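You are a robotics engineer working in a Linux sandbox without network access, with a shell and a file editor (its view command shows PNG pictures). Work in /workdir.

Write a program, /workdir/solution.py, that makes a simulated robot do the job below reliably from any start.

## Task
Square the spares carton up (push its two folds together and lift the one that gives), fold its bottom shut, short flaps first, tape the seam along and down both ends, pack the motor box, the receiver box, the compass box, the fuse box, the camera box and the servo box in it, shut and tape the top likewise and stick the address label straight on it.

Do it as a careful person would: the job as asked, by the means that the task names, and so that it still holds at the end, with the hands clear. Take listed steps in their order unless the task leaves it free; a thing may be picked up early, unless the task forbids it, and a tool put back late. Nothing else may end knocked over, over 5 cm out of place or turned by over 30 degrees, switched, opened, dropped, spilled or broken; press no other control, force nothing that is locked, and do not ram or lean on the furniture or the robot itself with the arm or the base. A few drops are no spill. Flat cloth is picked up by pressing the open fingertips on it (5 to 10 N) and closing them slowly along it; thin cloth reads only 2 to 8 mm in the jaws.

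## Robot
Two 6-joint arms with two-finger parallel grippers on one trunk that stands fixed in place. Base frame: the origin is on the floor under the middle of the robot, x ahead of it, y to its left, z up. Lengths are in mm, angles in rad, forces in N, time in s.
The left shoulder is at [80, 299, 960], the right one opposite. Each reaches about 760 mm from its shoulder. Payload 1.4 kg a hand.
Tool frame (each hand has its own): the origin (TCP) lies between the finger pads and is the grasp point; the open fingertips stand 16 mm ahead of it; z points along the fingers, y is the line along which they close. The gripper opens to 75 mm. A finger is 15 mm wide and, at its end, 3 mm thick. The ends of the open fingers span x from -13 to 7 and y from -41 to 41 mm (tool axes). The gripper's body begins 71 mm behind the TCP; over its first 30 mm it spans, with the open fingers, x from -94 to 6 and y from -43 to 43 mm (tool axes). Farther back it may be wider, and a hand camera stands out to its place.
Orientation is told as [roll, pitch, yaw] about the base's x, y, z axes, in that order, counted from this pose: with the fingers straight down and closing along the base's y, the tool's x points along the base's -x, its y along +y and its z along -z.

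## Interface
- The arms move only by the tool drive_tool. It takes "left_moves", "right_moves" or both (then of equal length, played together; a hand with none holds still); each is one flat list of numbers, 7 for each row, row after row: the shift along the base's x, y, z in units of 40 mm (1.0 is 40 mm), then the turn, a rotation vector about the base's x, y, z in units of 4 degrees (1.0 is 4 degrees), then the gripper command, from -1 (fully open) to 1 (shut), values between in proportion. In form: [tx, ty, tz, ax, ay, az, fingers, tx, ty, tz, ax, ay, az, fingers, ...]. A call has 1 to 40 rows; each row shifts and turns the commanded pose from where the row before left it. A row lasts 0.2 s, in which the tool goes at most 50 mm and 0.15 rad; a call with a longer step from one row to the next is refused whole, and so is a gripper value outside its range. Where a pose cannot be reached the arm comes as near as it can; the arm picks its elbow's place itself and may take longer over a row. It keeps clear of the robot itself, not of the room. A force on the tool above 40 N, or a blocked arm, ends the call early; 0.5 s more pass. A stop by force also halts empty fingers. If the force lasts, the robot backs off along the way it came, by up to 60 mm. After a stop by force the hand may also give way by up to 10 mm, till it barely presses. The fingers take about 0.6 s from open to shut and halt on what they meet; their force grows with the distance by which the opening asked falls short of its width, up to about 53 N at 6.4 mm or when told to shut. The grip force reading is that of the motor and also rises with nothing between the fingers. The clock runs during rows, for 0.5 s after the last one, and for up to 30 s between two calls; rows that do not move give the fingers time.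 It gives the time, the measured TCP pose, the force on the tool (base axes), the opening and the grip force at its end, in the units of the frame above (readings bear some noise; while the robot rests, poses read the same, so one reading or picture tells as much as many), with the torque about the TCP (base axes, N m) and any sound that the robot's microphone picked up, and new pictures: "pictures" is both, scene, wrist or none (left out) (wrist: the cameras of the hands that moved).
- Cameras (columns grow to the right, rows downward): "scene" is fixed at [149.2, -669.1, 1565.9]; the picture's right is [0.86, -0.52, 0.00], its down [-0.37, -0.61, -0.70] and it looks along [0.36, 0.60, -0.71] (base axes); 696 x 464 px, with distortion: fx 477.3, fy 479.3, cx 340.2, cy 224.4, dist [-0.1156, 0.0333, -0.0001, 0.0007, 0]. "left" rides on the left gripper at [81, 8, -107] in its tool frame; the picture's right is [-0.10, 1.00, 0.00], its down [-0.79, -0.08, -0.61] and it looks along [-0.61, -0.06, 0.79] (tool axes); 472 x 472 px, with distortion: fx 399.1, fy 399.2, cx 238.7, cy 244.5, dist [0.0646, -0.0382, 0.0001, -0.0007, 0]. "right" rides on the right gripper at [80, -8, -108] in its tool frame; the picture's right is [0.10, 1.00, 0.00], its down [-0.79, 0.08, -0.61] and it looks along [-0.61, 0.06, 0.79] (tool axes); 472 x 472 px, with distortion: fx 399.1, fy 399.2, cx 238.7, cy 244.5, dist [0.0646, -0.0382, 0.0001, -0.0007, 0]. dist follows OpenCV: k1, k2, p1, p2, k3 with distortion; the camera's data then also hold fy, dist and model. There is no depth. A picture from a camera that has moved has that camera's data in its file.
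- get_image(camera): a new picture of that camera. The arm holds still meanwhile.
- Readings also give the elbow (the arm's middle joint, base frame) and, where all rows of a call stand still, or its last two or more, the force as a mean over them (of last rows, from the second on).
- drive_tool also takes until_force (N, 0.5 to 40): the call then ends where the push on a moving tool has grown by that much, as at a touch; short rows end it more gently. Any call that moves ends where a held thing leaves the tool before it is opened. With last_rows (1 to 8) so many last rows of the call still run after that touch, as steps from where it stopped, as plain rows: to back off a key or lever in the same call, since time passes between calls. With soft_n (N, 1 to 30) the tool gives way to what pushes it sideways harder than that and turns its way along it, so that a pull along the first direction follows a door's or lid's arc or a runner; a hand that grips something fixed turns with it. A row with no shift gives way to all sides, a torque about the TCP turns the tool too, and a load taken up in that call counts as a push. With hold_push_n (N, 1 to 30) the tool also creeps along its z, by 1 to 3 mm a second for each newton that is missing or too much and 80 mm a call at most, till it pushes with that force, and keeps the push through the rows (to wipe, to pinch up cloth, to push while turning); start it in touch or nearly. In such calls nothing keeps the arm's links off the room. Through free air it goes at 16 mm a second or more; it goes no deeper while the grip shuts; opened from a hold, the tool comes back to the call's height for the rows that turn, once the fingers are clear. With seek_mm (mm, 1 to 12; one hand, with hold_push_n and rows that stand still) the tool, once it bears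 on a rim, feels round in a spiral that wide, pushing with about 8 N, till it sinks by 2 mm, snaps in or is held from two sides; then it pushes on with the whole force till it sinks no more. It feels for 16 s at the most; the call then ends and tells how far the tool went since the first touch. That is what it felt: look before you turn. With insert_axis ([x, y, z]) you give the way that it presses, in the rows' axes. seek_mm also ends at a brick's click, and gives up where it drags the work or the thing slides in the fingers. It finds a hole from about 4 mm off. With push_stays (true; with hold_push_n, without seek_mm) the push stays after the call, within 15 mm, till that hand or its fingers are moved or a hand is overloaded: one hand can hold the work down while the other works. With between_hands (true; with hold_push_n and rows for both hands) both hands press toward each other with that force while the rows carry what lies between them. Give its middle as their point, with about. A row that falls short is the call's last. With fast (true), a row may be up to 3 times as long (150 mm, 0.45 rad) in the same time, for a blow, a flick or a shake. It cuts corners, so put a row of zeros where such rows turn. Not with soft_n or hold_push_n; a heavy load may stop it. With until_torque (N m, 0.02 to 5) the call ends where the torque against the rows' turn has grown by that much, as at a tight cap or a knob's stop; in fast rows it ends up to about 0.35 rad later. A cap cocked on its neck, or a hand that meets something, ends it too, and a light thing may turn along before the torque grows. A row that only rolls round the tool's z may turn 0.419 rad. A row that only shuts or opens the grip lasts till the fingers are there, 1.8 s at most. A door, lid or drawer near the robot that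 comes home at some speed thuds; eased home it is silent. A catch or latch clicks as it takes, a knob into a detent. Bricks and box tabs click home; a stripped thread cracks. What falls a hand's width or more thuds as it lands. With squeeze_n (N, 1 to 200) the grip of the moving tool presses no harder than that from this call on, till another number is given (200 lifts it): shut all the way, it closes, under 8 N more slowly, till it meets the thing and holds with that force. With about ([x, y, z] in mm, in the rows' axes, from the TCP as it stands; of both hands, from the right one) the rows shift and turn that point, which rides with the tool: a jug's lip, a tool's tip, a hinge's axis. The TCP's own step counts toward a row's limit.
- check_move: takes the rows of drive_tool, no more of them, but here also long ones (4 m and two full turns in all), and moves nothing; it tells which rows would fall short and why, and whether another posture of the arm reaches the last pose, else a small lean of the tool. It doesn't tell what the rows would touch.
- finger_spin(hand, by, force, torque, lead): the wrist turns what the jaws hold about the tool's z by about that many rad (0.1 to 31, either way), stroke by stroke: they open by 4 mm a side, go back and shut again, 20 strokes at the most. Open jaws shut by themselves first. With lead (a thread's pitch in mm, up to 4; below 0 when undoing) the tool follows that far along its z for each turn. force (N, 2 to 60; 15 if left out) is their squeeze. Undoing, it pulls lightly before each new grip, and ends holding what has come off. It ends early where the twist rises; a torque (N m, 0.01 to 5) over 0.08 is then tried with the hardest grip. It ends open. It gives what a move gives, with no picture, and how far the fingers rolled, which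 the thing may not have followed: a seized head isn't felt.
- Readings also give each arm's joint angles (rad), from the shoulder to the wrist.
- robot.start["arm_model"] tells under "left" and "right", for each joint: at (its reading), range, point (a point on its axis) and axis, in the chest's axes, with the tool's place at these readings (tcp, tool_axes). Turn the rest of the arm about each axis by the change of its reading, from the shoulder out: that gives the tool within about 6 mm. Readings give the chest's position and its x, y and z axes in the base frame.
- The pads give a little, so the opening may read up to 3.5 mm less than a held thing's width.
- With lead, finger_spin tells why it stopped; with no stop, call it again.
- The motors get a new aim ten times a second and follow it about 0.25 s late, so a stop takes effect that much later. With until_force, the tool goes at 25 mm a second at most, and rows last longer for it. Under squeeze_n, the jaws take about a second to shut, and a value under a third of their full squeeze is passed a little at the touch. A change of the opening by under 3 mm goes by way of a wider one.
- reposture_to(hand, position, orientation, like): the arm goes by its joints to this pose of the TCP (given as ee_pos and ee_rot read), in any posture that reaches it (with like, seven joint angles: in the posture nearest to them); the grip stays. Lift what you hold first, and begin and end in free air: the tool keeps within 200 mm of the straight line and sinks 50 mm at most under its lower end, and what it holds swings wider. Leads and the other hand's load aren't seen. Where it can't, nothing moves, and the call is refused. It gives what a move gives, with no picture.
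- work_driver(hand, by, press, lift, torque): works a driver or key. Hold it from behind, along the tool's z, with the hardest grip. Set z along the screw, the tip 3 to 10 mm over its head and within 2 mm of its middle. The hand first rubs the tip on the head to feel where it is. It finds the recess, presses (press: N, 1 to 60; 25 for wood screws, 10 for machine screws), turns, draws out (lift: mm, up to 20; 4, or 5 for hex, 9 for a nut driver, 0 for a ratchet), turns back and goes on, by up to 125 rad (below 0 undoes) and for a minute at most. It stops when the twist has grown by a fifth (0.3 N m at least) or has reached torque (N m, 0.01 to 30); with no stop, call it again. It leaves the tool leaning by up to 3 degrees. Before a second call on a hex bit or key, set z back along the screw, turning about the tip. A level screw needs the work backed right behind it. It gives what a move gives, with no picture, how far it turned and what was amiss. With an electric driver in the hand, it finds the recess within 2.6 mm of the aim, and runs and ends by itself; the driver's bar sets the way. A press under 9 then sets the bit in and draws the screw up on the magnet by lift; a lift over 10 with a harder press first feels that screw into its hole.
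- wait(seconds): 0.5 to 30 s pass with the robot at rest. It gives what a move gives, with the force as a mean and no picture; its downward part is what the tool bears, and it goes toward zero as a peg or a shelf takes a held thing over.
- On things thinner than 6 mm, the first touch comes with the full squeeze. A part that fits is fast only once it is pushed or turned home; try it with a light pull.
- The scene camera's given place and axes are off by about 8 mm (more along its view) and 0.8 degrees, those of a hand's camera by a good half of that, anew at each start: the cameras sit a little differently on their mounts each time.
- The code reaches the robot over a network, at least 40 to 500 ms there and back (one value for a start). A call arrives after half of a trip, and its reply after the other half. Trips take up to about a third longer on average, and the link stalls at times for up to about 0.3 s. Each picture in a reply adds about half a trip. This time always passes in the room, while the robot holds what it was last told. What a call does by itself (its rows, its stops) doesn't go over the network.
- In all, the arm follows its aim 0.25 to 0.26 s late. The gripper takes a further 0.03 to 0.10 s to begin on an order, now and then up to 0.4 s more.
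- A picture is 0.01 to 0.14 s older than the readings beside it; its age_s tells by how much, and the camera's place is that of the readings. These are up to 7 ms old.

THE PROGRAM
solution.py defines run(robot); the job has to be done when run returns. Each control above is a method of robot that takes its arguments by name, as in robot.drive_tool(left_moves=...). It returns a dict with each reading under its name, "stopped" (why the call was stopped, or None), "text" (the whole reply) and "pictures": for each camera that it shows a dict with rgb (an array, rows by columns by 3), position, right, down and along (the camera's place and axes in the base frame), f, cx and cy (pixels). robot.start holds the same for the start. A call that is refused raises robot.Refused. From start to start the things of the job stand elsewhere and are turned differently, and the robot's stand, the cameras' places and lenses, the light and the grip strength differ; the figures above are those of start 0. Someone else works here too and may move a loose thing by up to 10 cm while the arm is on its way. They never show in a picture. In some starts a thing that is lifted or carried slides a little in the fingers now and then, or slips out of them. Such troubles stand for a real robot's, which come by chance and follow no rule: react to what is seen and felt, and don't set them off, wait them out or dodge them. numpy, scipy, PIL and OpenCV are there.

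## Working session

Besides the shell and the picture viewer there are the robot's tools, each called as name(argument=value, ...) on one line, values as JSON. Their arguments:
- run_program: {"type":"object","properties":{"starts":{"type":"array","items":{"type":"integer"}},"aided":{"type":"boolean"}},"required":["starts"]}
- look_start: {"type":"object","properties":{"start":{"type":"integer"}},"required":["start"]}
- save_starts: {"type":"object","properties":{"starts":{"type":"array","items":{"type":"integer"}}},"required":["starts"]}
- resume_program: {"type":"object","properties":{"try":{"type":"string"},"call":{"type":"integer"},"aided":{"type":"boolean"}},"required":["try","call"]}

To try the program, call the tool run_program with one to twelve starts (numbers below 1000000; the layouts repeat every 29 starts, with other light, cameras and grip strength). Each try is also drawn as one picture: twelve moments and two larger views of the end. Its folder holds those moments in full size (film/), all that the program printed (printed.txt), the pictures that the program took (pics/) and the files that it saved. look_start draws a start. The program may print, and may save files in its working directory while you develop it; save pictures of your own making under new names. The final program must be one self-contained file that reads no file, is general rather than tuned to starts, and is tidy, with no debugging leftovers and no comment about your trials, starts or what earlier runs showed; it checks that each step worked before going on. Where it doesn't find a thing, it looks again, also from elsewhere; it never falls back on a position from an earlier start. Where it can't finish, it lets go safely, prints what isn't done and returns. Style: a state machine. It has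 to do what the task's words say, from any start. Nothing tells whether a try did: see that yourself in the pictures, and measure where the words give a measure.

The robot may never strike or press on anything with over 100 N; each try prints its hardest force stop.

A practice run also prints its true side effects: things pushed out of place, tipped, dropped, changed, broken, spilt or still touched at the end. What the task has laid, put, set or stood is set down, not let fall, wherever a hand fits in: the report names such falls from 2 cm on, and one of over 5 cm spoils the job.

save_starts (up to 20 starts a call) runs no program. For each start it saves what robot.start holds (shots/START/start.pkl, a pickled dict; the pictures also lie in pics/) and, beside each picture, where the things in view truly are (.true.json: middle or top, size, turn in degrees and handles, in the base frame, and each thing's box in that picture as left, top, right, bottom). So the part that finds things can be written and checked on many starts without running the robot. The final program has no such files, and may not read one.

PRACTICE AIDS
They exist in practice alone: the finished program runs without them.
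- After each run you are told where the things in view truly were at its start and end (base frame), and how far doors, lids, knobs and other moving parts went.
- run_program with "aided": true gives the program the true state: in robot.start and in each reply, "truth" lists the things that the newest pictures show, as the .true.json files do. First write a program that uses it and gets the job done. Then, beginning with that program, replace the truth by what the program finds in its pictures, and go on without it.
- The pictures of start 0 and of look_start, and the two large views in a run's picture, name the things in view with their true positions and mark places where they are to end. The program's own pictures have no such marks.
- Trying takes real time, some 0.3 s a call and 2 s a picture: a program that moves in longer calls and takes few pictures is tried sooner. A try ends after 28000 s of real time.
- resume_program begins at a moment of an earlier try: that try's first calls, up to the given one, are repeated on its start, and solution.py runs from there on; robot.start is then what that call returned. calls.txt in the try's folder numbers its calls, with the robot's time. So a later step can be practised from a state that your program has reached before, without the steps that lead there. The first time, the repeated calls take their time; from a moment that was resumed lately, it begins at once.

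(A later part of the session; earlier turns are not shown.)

```bash
cd /workdir; cat src/a_core.py
```

```text
"""Erects, packs, tapes and labels the spares carton with two soft arms. Lengths in mm, forces in N."""
from dataclasses import dataclass, field, replace
from functools import cached_property
from itertools import product

import cv2
import numpy as np
from numpy import cos, sin, radians as rad
from numpy.linalg import norm
from scipy.ndimage import map_coordinates
from scipy.optimize import least_squares
from scipy.spatial.transform import Rotation

# ---------------------------------------------------------------- geometry

X, Y, Z = np.eye(3)
SIDE = {'left': 1.0, 'right': -1.0}
OTHER = {'left': 'right', 'right': 'left'}
TABLE = 740.0


class Trouble(Exception):
    """A step did not work out."""


def vec(*values):
    return np.array(values, float)


def unit(v):
    return np.asarray(v, float) / norm(v)


def turn(rotvec):
    return Rotation.from_rotvec(rotvec).as_matrix()


def turn_of(matrix):
    return Rotation.from_matrix(matrix).as_rotvec()


def heading(degrees):
    return vec(cos(rad(degrees)), sin(rad(degrees)), 0)


def bearing(v):
    return np.degrees(np.arctan2(v[1], v[0]))


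def wrap(degrees, period=360):
    return (degrees + period / 2) % period - period / 2


def swing(start, toward, degrees):
    """The direction `start` turned by so many degrees toward the perpendicular direction `toward`."""
    return start * cos(rad(degrees)) + toward * sin(rad(degrees))


def frame(z, x):
    z = unit(z)
    x = unit(x - z * (x @ z))
    return np.column_stack([x, np.cross(z, x), z])


def pointing(course, dip, roll=0.0):
    """Tool axes with the fingers along a bearing and dipped below level; without roll the camera hangs underneath."""
    z, x = (swing(heading(course), -Z, dip + more) for more in (0, 90))
    return frame(z, swing(x, np.cross(z, x), roll))


def about(axis, angles):
    """Rotation matrices about a coordinate axis, for an array of angles."""
    i, j = (axis + 1) % 3, (axis + 2) % 3
    out = np.zeros(np.shape(angles) + (3, 3))
    out[..., axis, axis] = 1
    out[..., i, i] = out[..., j, j] = cos(angles)
    out[..., j, i] = sin(angles)
    out[..., i, j] = -sin(angles)
    return out


CUBE = np.array(list(product((-1.0, 1.0), repeat=3)))
GLOBE = np.array([swing(heading(a), Z, e) for a in range(9, 360, 18) for e in (-89, -45, -1, 1, 45, 89)])


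@dataclass
class Block:
    """A cuboid: its middle, its axes as columns, its half sizes, its colour and the radii by which it is rounded."""
    middle: np.ndarray
    axes: np.ndarray
    half: np.ndarray
    tint: str = ''
    radii: tuple = ()

    def distance(self, points):
        over = abs((points - self.middle) @ self.axes) - self.half
        return norm(np.maximum(over, 0), axis=-1) + np.minimum(over.max(-1), 0)

    def corners(self):
        local = np.sign(GLOBE) * (self.half - self.radii) + GLOBE * self.radii if self.radii else CUBE * self.half
        return self.middle + local @ self.axes.T

    def hides(self, eye, points):
        start, rays = (eye - self.middle) @ self.axes, (points - eye) @ self.axes + 1e-9
        near, far = np.sort([(-self.half - start) / rays, (self.half - start) / rays], axis=0)
        return np.maximum(near.max(-1), 0) < np.minimum(far.min(-1), 1 - 2 / norm(rays, axis=-1))


def block(middle, size, tint='', radii=()):
    return Block(vec(*middle), np.eye(3), vec(*size) / 2, tint, radii)


# ---------------------------------------------------------------- the arms

JOINT_LOW = vec(-2.55, -1.536, 0.035, -1.536, -1.536, -2.059)
JOINT_HIGH = vec(2.55, 2.059, 3.054, 1.536, 1.536, 2.059)
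STIFFNESS = vec(80, 80, 80, 10, 10, 10) * 1000
FLANGE = np.array([[0, 0, 1], [0, 1, 0], [-1, 0, 0.]])
FINGERS_DOWN = np.diag([-1.0, 1.0, -1.0])
TIP = vec(-3, 0, 16)
PLINTH = Block(vec(-60, 0, 800), np.eye(3), vec(195, 420, 95))
FINGER_BALLS = [(x, y, z, r) for z, y, r, xs in [(12, 1, 4, (-9, 3)), (-4, 2, 6, (-16, -7, 1)), (-22, 4, 8, (-25, -13, -1)),
                                                 (-42, 7, 11, (-38, -21, -4)), (-63, 13, 14, (-80, -55, -31, -7))] for x in xs]


def links(side, q):
    """Places and axes of the shoulder, elbow, both wrist joints and the tool, for one or many postures."""
    q = np.moveaxis(np.asarray(q, float), -1, 0)
    base = about(2, q[0])
    upper = base @ about(1, q[1])
    fore = upper @ about(1, q[2] - np.pi / 2)
    wrist = fore @ about(1, q[3])
    hand = wrist @ about(2, q[4]) @ about(0, q[5])
    axes = [upper, fore, wrist, hand, hand @ FLANGE]
    places = [vec(60, 300 * SIDE[side], 960) + base @ vec(20, 0, 0)]
    for matrix, step in zip(axes, [(0, 0, 264), (245, 0, 60), (74, 0, 0), (166.35, 0, -44)]):
        places.append(places[-1] + matrix @ vec(*step))
    return places, axes


def tool_pose(side, q):
    places, axes = links(side, q)
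    return places[-1], axes[-1]


def posture(side, place, axes):
    """The joint angles for a tool pose, and the margin to the arm's limits (below zero: out of reach)."""
    w = place - 166.35 * axes[:, 2] - 44 * axes[:, 0] - vec(60, 300 * SIDE[side], 960)
    yaw = np.arctan2(w[1], w[0])
    m = about(2, -yaw) @ axes @ FLANGE.T
    pitch = (np.arctan2(-m[2, 0], m[0, 0]) + 2) % (2 * np.pi) - 2
    r, z = np.hypot(w[0], w[1]) - 20 - 74 * cos(pitch), w[2] + 74 * sin(pitch)
    upper, fore, reach = 264.0, np.hypot(245, 60), np.hypot(r, z)
    bend = np.arccos(np.clip((reach ** 2 - upper ** 2 - fore ** 2) / (2 * upper * fore), -1, 1))
    shoulder = np.arctan2(r, z) - np.arctan2(fore * sin(bend), upper + fore * cos(bend))
    elbow = bend + np.arctan2(60, 245)
    q = vec(yaw, shoulder, elbow, pitch - shoulder - elbow + np.pi / 2,
            np.arcsin(np.clip(m[1, 0], -1, 1)), np.arctan2(-m[1, 2], m[1, 1]))
    return q, min((q - JOINT_LOW).min(), (JOINT_HIGH - q).min(), (upper + fore - reach - 4) / 100)


def joint_torques(side, q, point, force):
    """What the joints must give for a force that is exerted at a point of the tool frame."""
    places, axes = links(side, q)
    pivots = np.array([vec(60, 300 * SIDE[side], 960), *places[:4], places[3]])
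    shafts = np.array([Z, *[axes[0][:, 1]] * 3, axes[2][:, 2], axes[3][:, 0]])
    return np.cross(shafts, places[-1] + axes[-1] @ point - pivots) @ force


def arm_balls(side, q, opening, extra=()):
    """Balls (middles, radii) that cover the arm, and what it holds, in each of the postures q."""
    hand = [(x, s * (opening / 2 + y), z, r) for x, y, z, r in FINGER_BALLS for s in (1, -1)]
    hand += [(x, y, -85, 16) for x in (-78, -44, -10) for y in (-28, 28)]
    hand += [(-44, 0, z, 31) for z in (-110, -145, -180)]
    hand += [(x, 8 * SIDE[side], -112, r) for x, r in [(5, 7), (25, 7), (45, 7), (65, 7), (86, 18)]]
    groups = [[(0, 0, z, r) for z, r in [(0, 52), (90, 34), (140, 34), (190, 34), (264, 52)]],
              [(x, 0, 60, r) for x, r in [(35, 42), (95, 30), (140, 30), (185, 30), (245, 44)]],
              [(40, 0, 45, 30), (74, 0, 65, 36)], [], hand + list(extra)]
    groups = [np.reshape(group, (-1, 4)) for group in groups]
    middles = [place[:, None] + group[:, :3] @ matrix.swapaxes(1, 2)
               for place, matrix, group in zip(*links(side, np.atleast_2d(q)), groups)]
    return np.concatenate(middles, 1), np.concatenate(groups)[:, 3]


@dataclass
class Aim:
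    """Where a tool is to be, how far it is open, and the force that it is to exert at a point of its frame."""
    place: np.ndarray
    axes: np.ndarray
    opening: float = 0.0
    force: np.ndarray = field(default_factory=lambda: np.zeros(3))
    point: np.ndarray = field(default_factory=lambda: TIP)

    @staticmethod
    def at(spot, axes, opening=0.0, force=(0, 0, 0), point=TIP):
        return Aim(spot - axes @ point, axes, opening, vec(*force), point)

    @property
    def spot(self):
        return self.place + self.axes @ self.point

    def shifted(self, by):
        return replace(self, place=self.place + by, force=np.zeros(3))

    def backed(self, distance):
        return self.shifted(-distance * self.axes[:, 2])

    def opened(self, opening):
        return replace(self, opening=opening)

    def pushing(self, force):
        return replace(self, force=force)

    def toward(self, goal, share):
        axes = turn(turn_of(goal.axes @ self.axes.T) * share) @ self.axes
        start = self.place + self.axes @ goal.point
        return Aim.at(start + (goal.spot - start) * share, axes, goal.opening,
                      self.force + (goal.force - self.force) * share, goal.point)


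@dataclass
class Load:
    """What a hand holds: its weight, its centre of mass and balls that cover it, in the tool frame."""
    weight: float = 0.0
    middle: np.ndarray = field(default_factory=lambda: np.zeros(3))
    balls: tuple = ()


class Arm:
    """One arm: its readings, what it was last told, and how far its true joints lie from the readings."""

    def __init__(self, side, reply):
        self.side = side
        self.offsets = np.zeros(6)
        self.load = Load()
        self.read(reply)
        self.adopt_reading()

    def read(self, reply):
        a, s = reply[self.side + '_joint angles'], -SIDE[self.side]
        self.joints = vec(s * a[0], a[1], a[3], a[4], -s * (a[5] - np.pi / 2), s * a[6])
        self.read_pose = (vec(*reply[self.side + '_ee_pos']),
                          Rotation.from_euler('xyz', reply[self.side + '_ee_rot']).as_matrix() @ FINGERS_DOWN)
        self.force = vec(*reply[self.side + '_ft_force'])
        self.width = reply[self.side + '_width']
        self.squeeze = reply[self.side + '_grip_force']

    def adopt_reading(self):
        self.told = self.read_pose
        self.aim = self.now()

    def now(self):
        return self.aim_of(self.joints + self.offsets, 0.0 if self.squeeze > 3 else self.width)

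    def aim_of(self, q, opening):
        return Aim(*tool_pose(self.side, q), opening)

    def posture(self, aim):
        return posture(self.side, aim.place, aim.axes)[0]

    def motors(self, aim):
        """The joint command with which the soft arm rests at the aim, and its margin to the limits."""
        q, margin = posture(self.side, aim.place, aim.axes)
        give = np.zeros(6)
        for point, force in [(aim.point, aim.force), (self.load.middle, self.load.weight * Z)]:
            if force.any():
                give += joint_torques(self.side, q, point, force) / STIFFNESS
        q = q - self.offsets + give
        return q, min(margin, (q - JOINT_LOW).min(), (JOINT_HIGH - q).min(), q[2] - 0.45)

    def margin(self, *aims):
        return min(self.motors(aim)[1] for aim in aims)

    def eased(self, aim, most=45, margin=0.04):
        """The aim, pitched about its spot by as little as brings it within reach."""
        axis = np.cross(Z, heading(np.degrees(self.posture(aim)[0])))
        for degrees in sorted(range(-most, most + 1), key=abs):
            tried = Aim.at(aim.spot, turn(axis * rad(degrees)) @ aim.axes, aim.opening, aim.force, aim.point)
            if self.margin(tried) >= margin:
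                return tried
        return aim

    def balls(self, q, opening):
        return arm_balls(self.side, q, opening, self.load.balls)


class Mover:
    """Drives both arms along straight lines or along planned ways round the things on the table."""

    def __init__(self, robot):
        self.robot = robot
        self.arms = {side: Arm(side, robot.start) for side in SIDE}
        self.left, self.right = self.arms['left'], self.arms['right']
        self.random = np.random.default_rng(0)
        self.heard = ''

    def obstacles(self):
        return [PLINTH]

    def send(self, **arguments):
        reply = self.robot.drive_tool(**arguments)
        for arm in self.arms.values():
            arm.read(reply)
        self.heard += reply['text']
        return reply

    def play(self, rows, **options):
        """Sends rows of aims (one dict by side for each row), forty to a call."""
        for first in range(0, len(rows), 40):
            moves = {}
            for row in rows[first:first + 40]:
                for side, aim in row.items():
                    arm = self.arms[side]
                    q = np.clip(arm.motors(aim)[0], JOINT_LOW + vec(0, 0, 0.4, 0, 0, 0) + 0.005, JOINT_HIGH - 0.005)
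                    place, axes = tool_pose(side, q)
                    step = [*(place - arm.told[0]) / 40, *turn_of(axes @ arm.told[1].T) / rad(4), 1 - aim.opening / 37.5]
                    moves.setdefault(side + '_moves', []).extend(map(float, step))
                    arm.told, arm.aim = (place, axes), aim
            reply = self.send(**moves, **options)
            if reply['stopped'] or 'out of reach' in reply['text']:
                for side in rows[0]:
                    self.arms[side].adopt_reading()
                raise Trouble('a move ended early: ' + str(reply['stopped'] or 'out of reach'))

    def rows_for(self, side, start, goal, speed):
        """How many rows a hand needs from one aim to the next, as a real number."""
        arm = self.arms[side]
        places, axes = tool_pose(side, [arm.motors(start.toward(goal, share))[0] for share in np.linspace(0, 1, 5)])
        shift = norm(np.diff(places, axis=0), axis=1).max()
        angle = norm(turn_of(axes[1:] @ axes[:-1].swapaxes(1, 2)), axis=1).max()
        return 4 * max(shift / (speed * 0.2), angle / min(0.125, 0.04 + speed / 1800))

    def move(self, speed=120, rest=0, squeeze=None, **ways):
        """Moves hands straight from aim to aim; two ways of equal length keep in step at every aim."""
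        ways = {side: [self.arms[side].aim, *(way if isinstance(way, list) else [way])] for side, way in ways.items()}
        costs = {side: np.array([self.rows_for(side, a, b, speed) + 1e-3 for a, b in zip(way, way[1:])])
                 for side, way in ways.items()}
        if len({len(way) for way in ways.values()}) == 1:
            costs = dict.fromkeys(ways, np.max(list(costs.values()), 0))
        count = int(max(cost.sum() for cost in costs.values())) + 1
        rows = [{} for _ in range(count)]
        for side, way in ways.items():
            marks = np.r_[0, np.cumsum(costs[side])]
            for row, t in zip(rows, np.interp(np.arange(1, count + 1) / count, marks / marks[-1], range(len(way)))):
                i = min(int(t), len(way) - 2)
                row[side] = way[i].toward(way[i + 1], t - i)
        self.play(rows + rows[-1:] * rest, **({'squeeze_n': squeeze} if squeeze else {}))

    def fingers(self, side, opening, rest=2):
        self.move(rest=rest, **{side: self.arms[side].aim.opened(opening)})

    def gaps(self, side, q, opening, blocks, other=None):
        """For each posture and each ball of an arm, its distance from the table, the blocks and the other arm."""
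        middles, radii = self.arms[side].balls(q, opening)
        gap = middles[..., 2] - TABLE
        for block in blocks:
            gap = np.minimum(gap, block.distance(middles))
        partner = self.arms[OTHER[side]]
        other = other or partner.aim
        theirs, sizes = partner.balls(partner.posture(other), other.opening)
        squares = (middles ** 2).sum(-1)[..., None] - 2 * middles @ theirs[0].T + (theirs[0] ** 2).sum(-1)
        return (np.minimum(gap, (np.sqrt(abs(squares)) - sizes - 12).min(-1)) - radii)[:, 1:]

    def clearance(self, side, aim, blocks=None, other=None):
        blocks = self.obstacles() if blocks is None else blocks
        return self.gaps(side, self.arms[side].posture(aim), aim.opening, blocks, other).min()

    def plan(self, side, goal, room=28.0):
        """A way in joint space to the goal that keeps clear of everything known: two random trees, then short cuts."""
        arm, blocks = self.arms[side], self.obstacles()
        low, high = np.maximum(JOINT_LOW + 0.1, vec(-1.4, -0.7, 0.7, -9, -9, -9)), np.minimum(JOINT_HIGH - 0.1, vec(1.4, 1.3, 9, 9, 9, 9))
        ends = np.array([arm.posture(arm.aim), arm.posture(goal)])
        scale = vec(450, 450, 400, 260, 200, 130 + 120 * (arm.load.weight > 2))
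        at_ends = self.gaps(side, ends, goal.opening, blocks)

        def free(a, b):
            q = np.linspace(a, b, int(norm((b - a) * scale) / 14) + 2)
            from_ends = norm((q[:, None] - ends) * scale, axis=-1)
            needed = np.minimum(room, (at_ends - 1.5 + 0.12 * from_ends[..., None]).min(1))
            return all((self.gaps(side, q[k::3], goal.opening, blocks) >= needed[k::3]).all() for k in range(min(3, len(q))))

        way = list(ends) if free(*ends) else None
        trees = [[[ends[0]]], [[ends[1]]]]
        for attempt in range(1500 if way is None else 0):
            centre = ends[0] + (ends[1] - ends[0]) * self.random.choice([0, 1, self.random.random()])
            spread = self.random.uniform(15, 90 + attempt / 2)
            q = np.clip(centre + spread * (self.random.normal(size=6) - vec(0, 0.6, 0.4, 0, 0, 0)) / scale, low, high)
            reached = []
            for tree in trees:
                branch = min(tree, key=lambda path: norm((path[-1] - q) * scale))
                if free(branch[-1], q):
                    tree.append(branch + [q])
                    reached.append(branch)
            if len(reached) == 2:
                way = reached[0] + [q] + reached[1][::-1]
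                break
        if way is None:
            raise Trouble(f'no free way for the {side} arm')
        for _ in range(40):
            if len(way) > 2:
                i, j = sorted(self.random.choice(len(way) - 1, 2, replace=False))
                a, b = (way[k] + (way[k + 1] - way[k]) * self.random.choice([end, self.random.random()]) for k, end in [(i, 0), (j, 1)])
                if free(a, b):
                    way = way[:i + 1] + [a, b] + way[j + 1:]
                    way = way[:1] + [q for before, q in zip(way, way[1:]) if norm(q - before) > 1e-9]
        steps = [q for a, b in zip(way, way[1:]) for q in np.linspace(a, b, int(norm((b - a) * scale) / 45) + 2)[1:]]
        return [arm.aim_of(q, goal.opening) for q in steps[:-1]] + [goal]

    def travel(self, **goals):
        """Takes the hands through free air to their goals, one after the other."""
        for side, goal in goals.items():
            if self.arms[side].margin(goal) < 0:
                raise Trouble(f'a place is out of reach of the {side} arm')
            self.move(speed=200, **{side: self.plan(side, goal)})
```

```bash
cd /workdir; cat src/b_things.py; cat src/c_sight.py
```

```text
from a_core import *  # build: skip


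# ---------------------------------------------------------------- the things

WALLS = ('front', 'right', 'back', 'left')
FLAPS = [(wall, end) for end in (-1, 1) for wall in WALLS]
FLAP, CARD = 80.0, 3.0
BOXES = {'motor': ((46, 46, 38), 'orange'), 'receiver': ((58, 38, 24), 'purple'), 'compass': ((50, 50, 28), 'yellow'),
         'fuse': ((56, 36, 26), 'red'), 'camera': ((56, 44, 36), 'blue'), 'servo': ((60, 48, 28), 'green')}
SHAPES = {name: [block((0, 0, size[2] / 2), size, tint)] for name, (size, tint) in BOXES.items()}
SHAPES['gun'] = [block((-229, 33, 1), (130, 22, 32.5), 'red', (6, 6, 6)), block((-104, 59, 25.5), (74, 74, 1), 'red', (37, 37, 0)),
                 block((-104, 59, 0.5), (106, 106, 50), 'tape', (53, 53, 0)), block((-22, 16, 0), (70, 58, 54))]
SHAPES['label'] = [block((0, 0, 0), (114, 76, 0.2), 'white')]
SHAPES['feeder'] = [block((30, 0, -38), (110, 118, 74), 'dark'), *SHAPES['label']]


@dataclass
class Thing:
    """Something rigid: its name, the place of its origin and its axes as columns."""
    name: str
    place: np.ndarray
    axes: np.ndarray

    @cached_property
    def blocks(self):
        return [replace(b, middle=self.at(*b.middle), axes=self.axes @ b.axes) for b in SHAPES[self.name]]

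    def at(self, *local):
        return self.place + self.axes @ vec(*local)

    def varied(self, change):
        """The thing, shifted along its own axes and turned about them (in degrees)."""
        return replace(self, place=self.at(*change[:3]), axes=self.axes @ turn(rad(change[3:6])))

    def slid(self, place, degrees):
        """The thing at another place of the same height, turned about the vertical."""
        return replace(self, place=vec(*place[:2], self.place[2]), axes=turn(Z * rad(degrees)) @ self.axes)


@dataclass
class Carton(Thing):
    """Its origin is its middle; its axes run along the front wall, from bottom to top and from front to back."""
    shear: float = 90.0
    flaps: np.ndarray = field(default_factory=lambda: np.zeros(8))

    def wall(self, name):
        """Middle of a wall's inner face, its outward normal, its half length and its half height."""
        u, _, w = self.axes.T
        side, normal = swing(u, w, self.shear), swing(u, w, self.shear - 90)
        shift, out = {'front': (-80 * side, -w), 'back': (80 * side, w), 'left': (-110 * u, -normal), 'right': (110 * u, normal)}[name]
        return (self.place + shift, out, *((110, 50.5) if name in ('front', 'back') else (80, 47)))

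    @cached_property
    def blocks(self):
        """The four walls, the four bottom flaps and the four top flaps."""
        up, found = self.axes[:, 1], {}
        for name in WALLS:
            middle, out, length, height = self.wall(name)
            middle, along = middle + out * CARD / 2, np.cross(up, out)
            found[name] = Block(middle, np.array([along, up, out]).T, vec(length, height, CARD / 2), 'card')
            for end in (-1, 1):
                reach, face = (swing(up * end, -out, self.flaps[FLAPS.index((name, end))] + more) for more in (0, 90))
                found[name, end] = Block(middle + up * end * height + reach * FLAP / 2, np.array([along, reach, face]).T,
                                         vec(length - 3, FLAP / 2, CARD / 2), 'card')
        return [found[key] for key in (*WALLS, *FLAPS)]

    def varied(self, change):
        """As any thing, and sheared and with its flaps turned; lying, it keeps its front wall at the same height."""
        shear, moved = self.shear + change[6], super().varied(change)
        rise = 80 * (sin(rad(shear)) - sin(rad(self.shear))) * self.axes[2, 2] * Z
        return replace(moved, place=moved.place + rise, shear=shear, flaps=self.flaps + change[7:])
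from b_things import *  # build: skip


# ---------------------------------------------------------------- seeing

MOUNTS = {'left': (vec(79.8, 8.1, -107.9), turn([-0.4971, -0.5479, 1.6013])),
          'right': (vec(79.8, -8.1, -107.9), turn([-0.5337, -0.4848, 1.4151]))}
JOINT_DOUBT, MOUNT_DOUBT = rad([1, 1, 1.5, 3, 2, 3]), vec(4, 4, 5, 0.008, 0.008, 0.008)
DOUBTS = {'scene': vec(10, 10, 15, 0.016, 0.016, 0.016), **dict.fromkeys(SIDE, np.r_[MOUNT_DOUBT, JOINT_DOUBT])}
PLAY = {'scene': vec(1, 1, 2, 0.001, 0.001, 0.001), **dict.fromkeys(SIDE, np.r_[0.7, 0.7, 0.7, rad([0.05] * 3 + [0.2] * 6)])}
HUES = {'red': (2, 15, 0.55), 'orange': (22, 13, 0.65), 'tape': (30, 14, 0.6), 'card': (34, 20, 0.33), 'yellow': (49, 15, 0.65),
        'green': (138, 25, 0.42), 'blue': (215, 22, 0.52), 'purple': (268, 25, 0.42)}
SEEN_TIP = vec(3, 1.2, 16)


def sample(image, pixels):
    return map_coordinates(image, [pixels[..., 1], pixels[..., 0]], order=1, mode='nearest')


class View:
    """One picture, freed of distortion and colour cast, with the camera's pose as the robot reads it."""

    def __init__(self, camera, picture, arms):
        self.camera = camera
        self.focal, self.centre = vec(picture['f'], picture.get('fy', picture['f'])), vec(picture['cx'], picture['cy'])
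        lens = np.array([[self.focal[0], 0, self.centre[0]], [0, self.focal[1], self.centre[1]], [0, 0, 1]])
        self.size = picture['rgb'].shape[1::-1]
        maps = cv2.initUndistortRectifyMap(lens, vec(*picture.get('dist', [0] * 5)), None, lens, self.size, cv2.CV_32FC1)
        rgb = cv2.remap(np.float32(picture['rgb']), *maps, cv2.INTER_LINEAR, borderMode=cv2.BORDER_REPLICATE)
        rgb = cv2.GaussianBlur(rgb, (0, 0), 0.7) + 1
        grey = rgb[(rgb.min(-1) > 0.82 * rgb.max(-1)) & (abs(rgb.max(-1) - 160) < 85)]
        grey = grey if len(grey) > 3000 else np.full((1, 3), 150.0)
        self.rgb = np.float32(rgb / np.median(grey / grey.mean(1, keepdims=True), 0) / np.median(grey))
        self.hue, self.saturation, self.value = cv2.split(cv2.cvtColor(self.rgb, cv2.COLOR_RGB2HSV))
        self.given = vec(*picture['position']), turn(turn_of(np.column_stack([picture[k] for k in ('right', 'down', 'along')])))
        self.arms = {side: (arm.joints, arm.width) for side, arm in arms.items()}
        if camera in SIDE:
            axes = self.given[1] @ MOUNTS[camera][1].T
            self.joints = posture(camera, self.given[0] - axes @ MOUNTS[camera][0], axes)[0]
        self.place, self.axes = self.given
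        self.open = np.ones(self.value.shape, np.float32)
        self.tints = {}

    def eye(self, errors):
        """The camera's true pose, given the errors of its mount and, for a hand's camera, of the joints."""
        place, axes = self.given
        if self.camera in SIDE:
            place, axes = tool_pose(self.camera, self.joints + errors[6:])
            place, axes = place + axes @ MOUNTS[self.camera][0], axes @ MOUNTS[self.camera][1]
        return place + axes @ errors[:3], axes @ turn(errors[3:6])

    def settle(self, errors):
        """Takes the camera's true pose and marks where the robot's own arms are in the way."""
        self.place, self.axes = self.eye(errors[self.camera])
        self.open[:] = 0
        self.open[7:-7, 7:-7] = 1
        for side, (joints, width) in self.arms.items():
            if side == self.camera:
                place, axes = tool_pose(side, self.joints + errors[side][6:])
                finger = np.array([(x, width / 2 + y, z) for z, xs, ys in [(18, (-12, 6), (-2, 5)), (-42, (-50, 8), (-2, 27)),
                                                                           (-71, (-94, 8), (-3, 28))] for x in xs for y in ys])
                for solid in (finger, finger * vec(1, -1, 1), block((-42, 0, -80), (104, 130, 26)).corners()):
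                    cv2.fillConvexPoly(self.open, cv2.convexHull(np.int32(self.pixels(place + solid @ axes.T))), 0)
                continue
            middles, radii = arm_balls(side, joints + errors[side][6:], width)
            for pixel, depth, radius in zip(self.pixels(middles[0]), self.depths(middles[0]), radii):
                if depth > radius:
                    cv2.circle(self.open, np.int32(pixel), int((radius + 14) * self.focal[0] / depth), 0, -1)

    def depths(self, points):
        return (points - self.place) @ self.axes[:, 2]

    def pixels(self, points):
        local = (points - self.place) @ self.axes
        return local[..., :2] / np.maximum(local[..., 2:], 10) * self.focal + self.centre

    def tint(self, name):
        """How much each pixel has a colour, from 0 to 1."""
        if name not in self.tints:
            if name in HUES:
                hue, width, full = HUES[name]
                share = np.clip(1.25 * self.saturation / full - 0.25, 0, 1) * np.clip((width - abs(wrap(self.hue - hue))) / 6, 0, 1)
            else:
                share = (0.85 - self.value) / 0.4 if name == 'dark' else (self.value - 0.6) / 0.9
                share = np.clip(share, 0, 1) * np.clip(((0.45 if name == 'dark' else 0.3) - self.saturation) / 0.2, 0, 1)
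            self.tints[name] = np.float32(share)
        return self.tints[name]

    def evidence(self, name):
        """1 where a colour shows, -1 where it does not and 0 where nothing can be seen."""
        return cv2.GaussianBlur(np.clip(4 * self.tint(name) - 2, -1, 1) * self.open, (0, 0), 1.5)

    def outline(self, blocks):
        """Points that should show on the outlines of the blocks: two corners and a share for each, its normal and its block."""
        corners = [b.corners() for b in blocks]
        firsts, stacked = np.cumsum([0] + [len(c) for c in corners]), np.concatenate(corners)
        pixels, ahead = self.pixels(stacked), self.depths(stacked) > 10
        covered, rows = {}, [np.zeros((0, 4))]
        for index, b in enumerate(blocks):
            own = slice(firsts[index], firsts[index + 1])
            if b.tint and ahead[own].any():
                hull = firsts[index] + cv2.convexHull(np.float32(pixels[own]), returnPoints=False)[:, 0]
                cover = covered.setdefault(b.tint, np.zeros_like(self.open))
                cv2.fillConvexPoly(cover, np.int32(pixels[hull] * 8), 1, shift=3)
                following = np.roll(hull, -1)
                lengths = norm(pixels[following] - pixels[hull], axis=1) * (ahead[hull] & ahead[following])
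                marks = np.r_[0, np.cumsum(np.minimum(lengths, 400))]
                edge, share = np.divmod(np.interp(np.arange(2, marks[-1], 7), marks, range(len(marks))), 1)
                edge = edge.astype(int)
                keep = (np.minimum(share, 1 - share) * lengths[edge] > 2) | bool(b.radii)
                rows.append(np.c_[hull[edge], following[edge], share, np.full(len(edge), index)][keep])
        rows = np.concatenate(rows)
        a, b, owner = rows[:, [0, 1, 3]].astype(int).T
        points = stacked[a] + rows[:, 2:3] * (stacked[b] - stacked[a])
        normals = (pixels[b] - pixels[a])[:, ::-1] * (1, -1)
        normals /= norm(normals, axis=1, keepdims=True) + 1e-9
        spots = self.pixels(points)
        shows = (sample(self.open, spots + 3 * normals) > 0.9) & (sample(self.open, spots - 3 * normals) > 0.9)
        for index, other in enumerate(blocks):
            own, others = shows & (owner == index), shows & (owner != index)
            shows[others] = ~other.hides(self.place, points[others])
            for step in (2.5, 6) if own.any() else ():
                shows[own] &= sample(covered[other.tint], spots[own] + step * normals[own]) < 0.3
        return a[shows], b[shows], rows[shows, 2:3], points[shows], normals[shows], owner[shows]

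    def edges(self, tint, spots, normals, reach):
        """How far along its normal from each spot the colour ends (nan where it does not)."""
        steps = np.arange(-reach - 3, reach + 4)
        line = spots[:, None] + steps[:, None] * normals[:, None]
        share = sample(self.tint(tint), line)
        drop = (share[:, :-6] + share[:, 1:-5] + share[:, 2:-4] - share[:, 4:-2] - share[:, 5:-1] - share[:, 6:]) / 3
        drop *= sample(self.open, line[:, 6:])
        best = (drop * (1 - 0.4 * abs(steps[3:-3]) / reach)).argmax(1)
        fine = steps[best + 3, None] + np.arange(-2, 2.1, 0.5)
        colours = np.stack([sample(self.rgb[..., k], spots[:, None] + fine[..., None] * normals[:, None]) for k in range(3)], -1)
        slope = (np.diff(colours, axis=1) ** 2).sum(-1) + 1e-9
        return np.where(drop[np.arange(len(best)), best] > 0.3, (slope * (fine[:, 1:] - 0.25)).sum(1) / slope.sum(1), np.nan)


@dataclass
class Finding:
    """A thing as the pictures show it, the number of outline points that should show and the share of them that does."""
    thing: Thing
    count: int
    support: float
    doubt: np.ndarray


class Sight:
    """Fits the things' shapes to pictures, and with them the errors of the cameras' mounts and of the joints."""

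    def __init__(self):
        self.errors = {camera: np.zeros(len(doubt)) for camera, doubt in DOUBTS.items()}
        self.tips = {}
        self.random = np.random.default_rng(0)

    def find_tips(self, side, views):
        """The open fingertips are the highest points of what stays dark in all pictures of a hand."""
        light = np.uint8(230 * np.mean([np.minimum(view.value + view.saturation, 1.1) for view in views], 0))
        tips = []
        for left in (85, 295):
            _, dark = cv2.threshold(light[155:275, left:left + 100], 0, 1, cv2.THRESH_BINARY_INV | cv2.THRESH_OTSU)
            _, labels, sizes, _ = cv2.connectedComponentsWithStats(cv2.morphologyEx(dark, cv2.MORPH_OPEN, None))
            rows, columns = np.nonzero(labels == 1 + sizes[1:, cv2.CC_STAT_AREA].argmax())
            tips.append((left + columns[rows < rows.min() + 4].mean(), 155 + rows.min()))
        self.tips[side] = (tips - views[0].centre) / views[0].focal
        self.errors[side][:3] = least_squares(lambda shift: self.tip_misses(side, np.r_[shift, 0, 0, 0]), np.zeros(3)).x

    def tip_misses(self, side, errors):
        place, axes = MOUNTS[side]
        local = (((SEEN_TIP + 37.5 * Y) * [(1, -1, 1), (1, 1, 1)] - place) @ axes - errors[:3]) @ turn(errors[3:6])
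        return 400 * (local[:, :2] / local[:, 2:] - self.tips[side]).ravel()

    def probes(self, thing):
        """Points within the coloured parts of a thing, by colour."""
        points = {}
        for b in thing.blocks:
            if b.tint:
                corners = b.corners()[::7 if b.radii else 1]
                points.setdefault(b.tint, []).extend([*(b.middle + share * (corners - b.middle) for share in (0.92, 0.55))])
        return {tint: self.random.permutation(np.concatenate(found))[:90] for tint, found in points.items()}

    def best_of(self, score, tried, jitter, rounds=7):
        """Improves on the best of the tried guesses by ever smaller random changes."""
        for k in range(rounds):
            best = tried[np.argsort(-score(tried))[:60 // (k + 1)]]
            tried = np.r_[best, best[self.random.integers(len(best), size=500)] + self.random.normal(size=(500, len(jitter))) * jitter * 0.65 ** k]
        return tried[score(tried).argmax()]

    def seek(self, thing, views, span, degrees, shun=()):
        """The thing, slid by up to span (x, y) and turned by up to so many degrees to where its colours show best."""
        probes = {tint: points - thing.place for tint, points in self.probes(thing).items()}
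        maps = [(view, tint, view.evidence(tint)) for view in views for tint in probes]
        limits = vec(*span, degrees)

        def score(guesses):
            places = thing.place + guesses * (1, 1, 0)
            points = {tint: places[:, None] + p @ about(2, rad(guesses[:, 2])).swapaxes(1, 2) for tint, p in probes.items()}
            total = sum(cv2.remap(seen, np.float32(view.pixels(points[tint])), None, cv2.INTER_LINEAR).mean(1) for view, tint, seen in maps)
            return total - 99 * sum(b.distance(places) < 25 for b in shun) - 99 * (abs(guesses) > 1.3 * limits).any(1)

        count = int(np.clip(np.prod(span) / 60, 600, 6000))
        best = self.best_of(score, self.random.uniform(-1, 1, (count, 3)) * limits, np.minimum(limits / 3, (20, 20, 25)))
        return thing.slid(thing.place + best, best[2])

    def align(self, side, views, things):
        """A first guess at an arm's joint errors: those with which known things fall on their colours in its pictures."""
        maps = [(view, view.evidence(tint), points) for thing in things for tint, points in self.probes(thing).items() for view in views]
        mount = MOUNTS[side][0] + MOUNTS[side][1] @ self.errors[side][:3]

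        def score(guesses):
            total = -0.03 * ((guesses / JOINT_DOUBT) ** 2).sum(1)
            poses = {view: tool_pose(side, view.joints + guesses) for view in views}
            for view, seen, points in maps:
                places, axes = poses[view]
                local = (points - (places + axes @ mount)[:, None]) @ (axes @ MOUNTS[side][1])
                pixels = local[..., :2] / np.maximum(local[..., 2:], 10) * view.focal + view.centre
                total += cv2.remap(seen, np.float32(pixels), None, cv2.INTER_LINEAR).sum(1) / 30
            return total

        self.errors[side][6:] = self.best_of(score, self.random.normal(size=(2000, 6)) * JOINT_DOUBT, JOINT_DOUBT / 2)

    def fit(self, views, wanted, others=(), reaches=(12, 8, 5, 3, 3), calibrate=False):
        """Fits outlines to edges. `wanted` pairs each thing with the doubt in each of its ways to vary."""
        sizes = [len(doubt) for _, doubt in wanted] + [len(PLAY[view.camera]) for view in views] + [len(d) for d in DOUBTS.values()]
        slots = dict(zip([*range(len(wanted)), *views, *DOUBTS], np.split(np.arange(sum(sizes)), np.cumsum(sizes))))
        state = np.zeros(sum(sizes))
        for camera, doubt in DOUBTS.items():
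            state[slots[camera]] = self.errors[camera] / doubt

        def varied(k, step=0.0):
            return wanted[k][0].varied((state[slots[k]] + step) * wanted[k][1])

        def corners(thing):
            return np.concatenate([b.corners() for b in thing.blocks])

        for reach in reaches:
            things = [varied(k) for k in range(len(wanted))]
            blocks = [b for thing in things for b in thing.blocks]
            owners = np.repeat(range(len(things)), [len(thing.blocks) for thing in things])
            slopes = [np.array([(corners(varied(k, step)) - base) / 0.01 if doubt else 0 * base
                                for step, doubt in zip(0.01 * np.eye(sizes[k]), wanted[k][1])])
                      for k, base in enumerate(map(corners, things))]
            firsts = np.cumsum([0] + [slope.shape[1] for slope in slopes])
            rows, misses, whose = [], [], []
            for view in views:
                errors = self.errors[view.camera] + state[slots[view]] * PLAY[view.camera]
                view.settle({**self.errors, view.camera: errors})
                outline = view.outline(blocks + [replace(b, tint='') for thing in others for b in thing.blocks])
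                a, b, share, points, normals, owner = outline
                spots, miss = view.pixels(points), np.zeros(len(points))
                for index in set(owner):
                    miss[owner == index] = view.edges(blocks[index].tint, spots[owner == index], normals[owner == index], reach)
                pull = np.c_[normals * view.focal, -(normals * (spots - view.centre)).sum(1)] @ view.axes.T / view.depths(points)[:, None]
                row = np.zeros((len(points), len(state)))
                for k, slope in enumerate(slopes):
                    own = owners[owner] == k
                    moved = slope[:, a[own] - firsts[k]] * (1 - share[own]) + slope[:, b[own] - firsts[k]] * share[own]
                    row[np.ix_(own, slots[k])] = (moved * pull[own]).sum(-1).T
                for k, step in enumerate(1e-4 * np.eye(len(errors))):
                    place, axes = view.eye(errors + step)
                    slope = -(pull * (place - view.place + np.cross(turn_of(axes @ view.axes.T), points - view.place))).sum(1) / 1e-4
                    row[:, slots[view][k]] = slope * PLAY[view.camera][k]
                    row[:, slots[view.camera][k]] = slope * DOUBTS[view.camera][k] * calibrate
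                rows.append(row), misses.append(miss), whose.append(owners[owner])
            for side in SIDE if calibrate else ():
                miss, row = self.tip_misses(side, self.errors[side]), np.zeros((4, len(state)))
                row[:, slots[side]] = np.array([self.tip_misses(side, self.errors[side] + step) - miss for step in np.diag(DOUBTS[side])]).T
                rows.append(row), misses.append(-miss), whose.append(np.full(4, -1))
            rows, misses, whose = map(np.concatenate, (rows, misses, whose))
            row, miss, edge, step = rows[~np.isnan(misses)], misses[~np.isnan(misses)], whose[~np.isnan(misses)] >= 0, 0 * state
            for scale in np.geomspace(reach, max(reach / 5, 0.8), 5):
                weights = np.where(edge, 1 / (1 + ((miss - row @ step) / scale) ** 2) / max(scale, 2) ** 2, 1)
                normal = row.T @ (row * weights[:, None]) + np.eye(len(state))
                step = np.linalg.solve(normal, row.T @ (weights * miss) - state)
            state += step
            for camera in DOUBTS if calibrate else ():
                self.errors[camera] = state[slots[camera]] * DOUBTS[camera]
        good, doubts = abs(misses - rows @ step) < 2, np.sqrt(np.diag(np.linalg.inv(normal)))
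        return [Finding(varied(k), (whose == k).sum(), good[whose == k].sum() / max((whose == k).sum(), 1), doubts[slots[k]] * doubt)
                for k, (_, doubt) in enumerate(wanted)]
```

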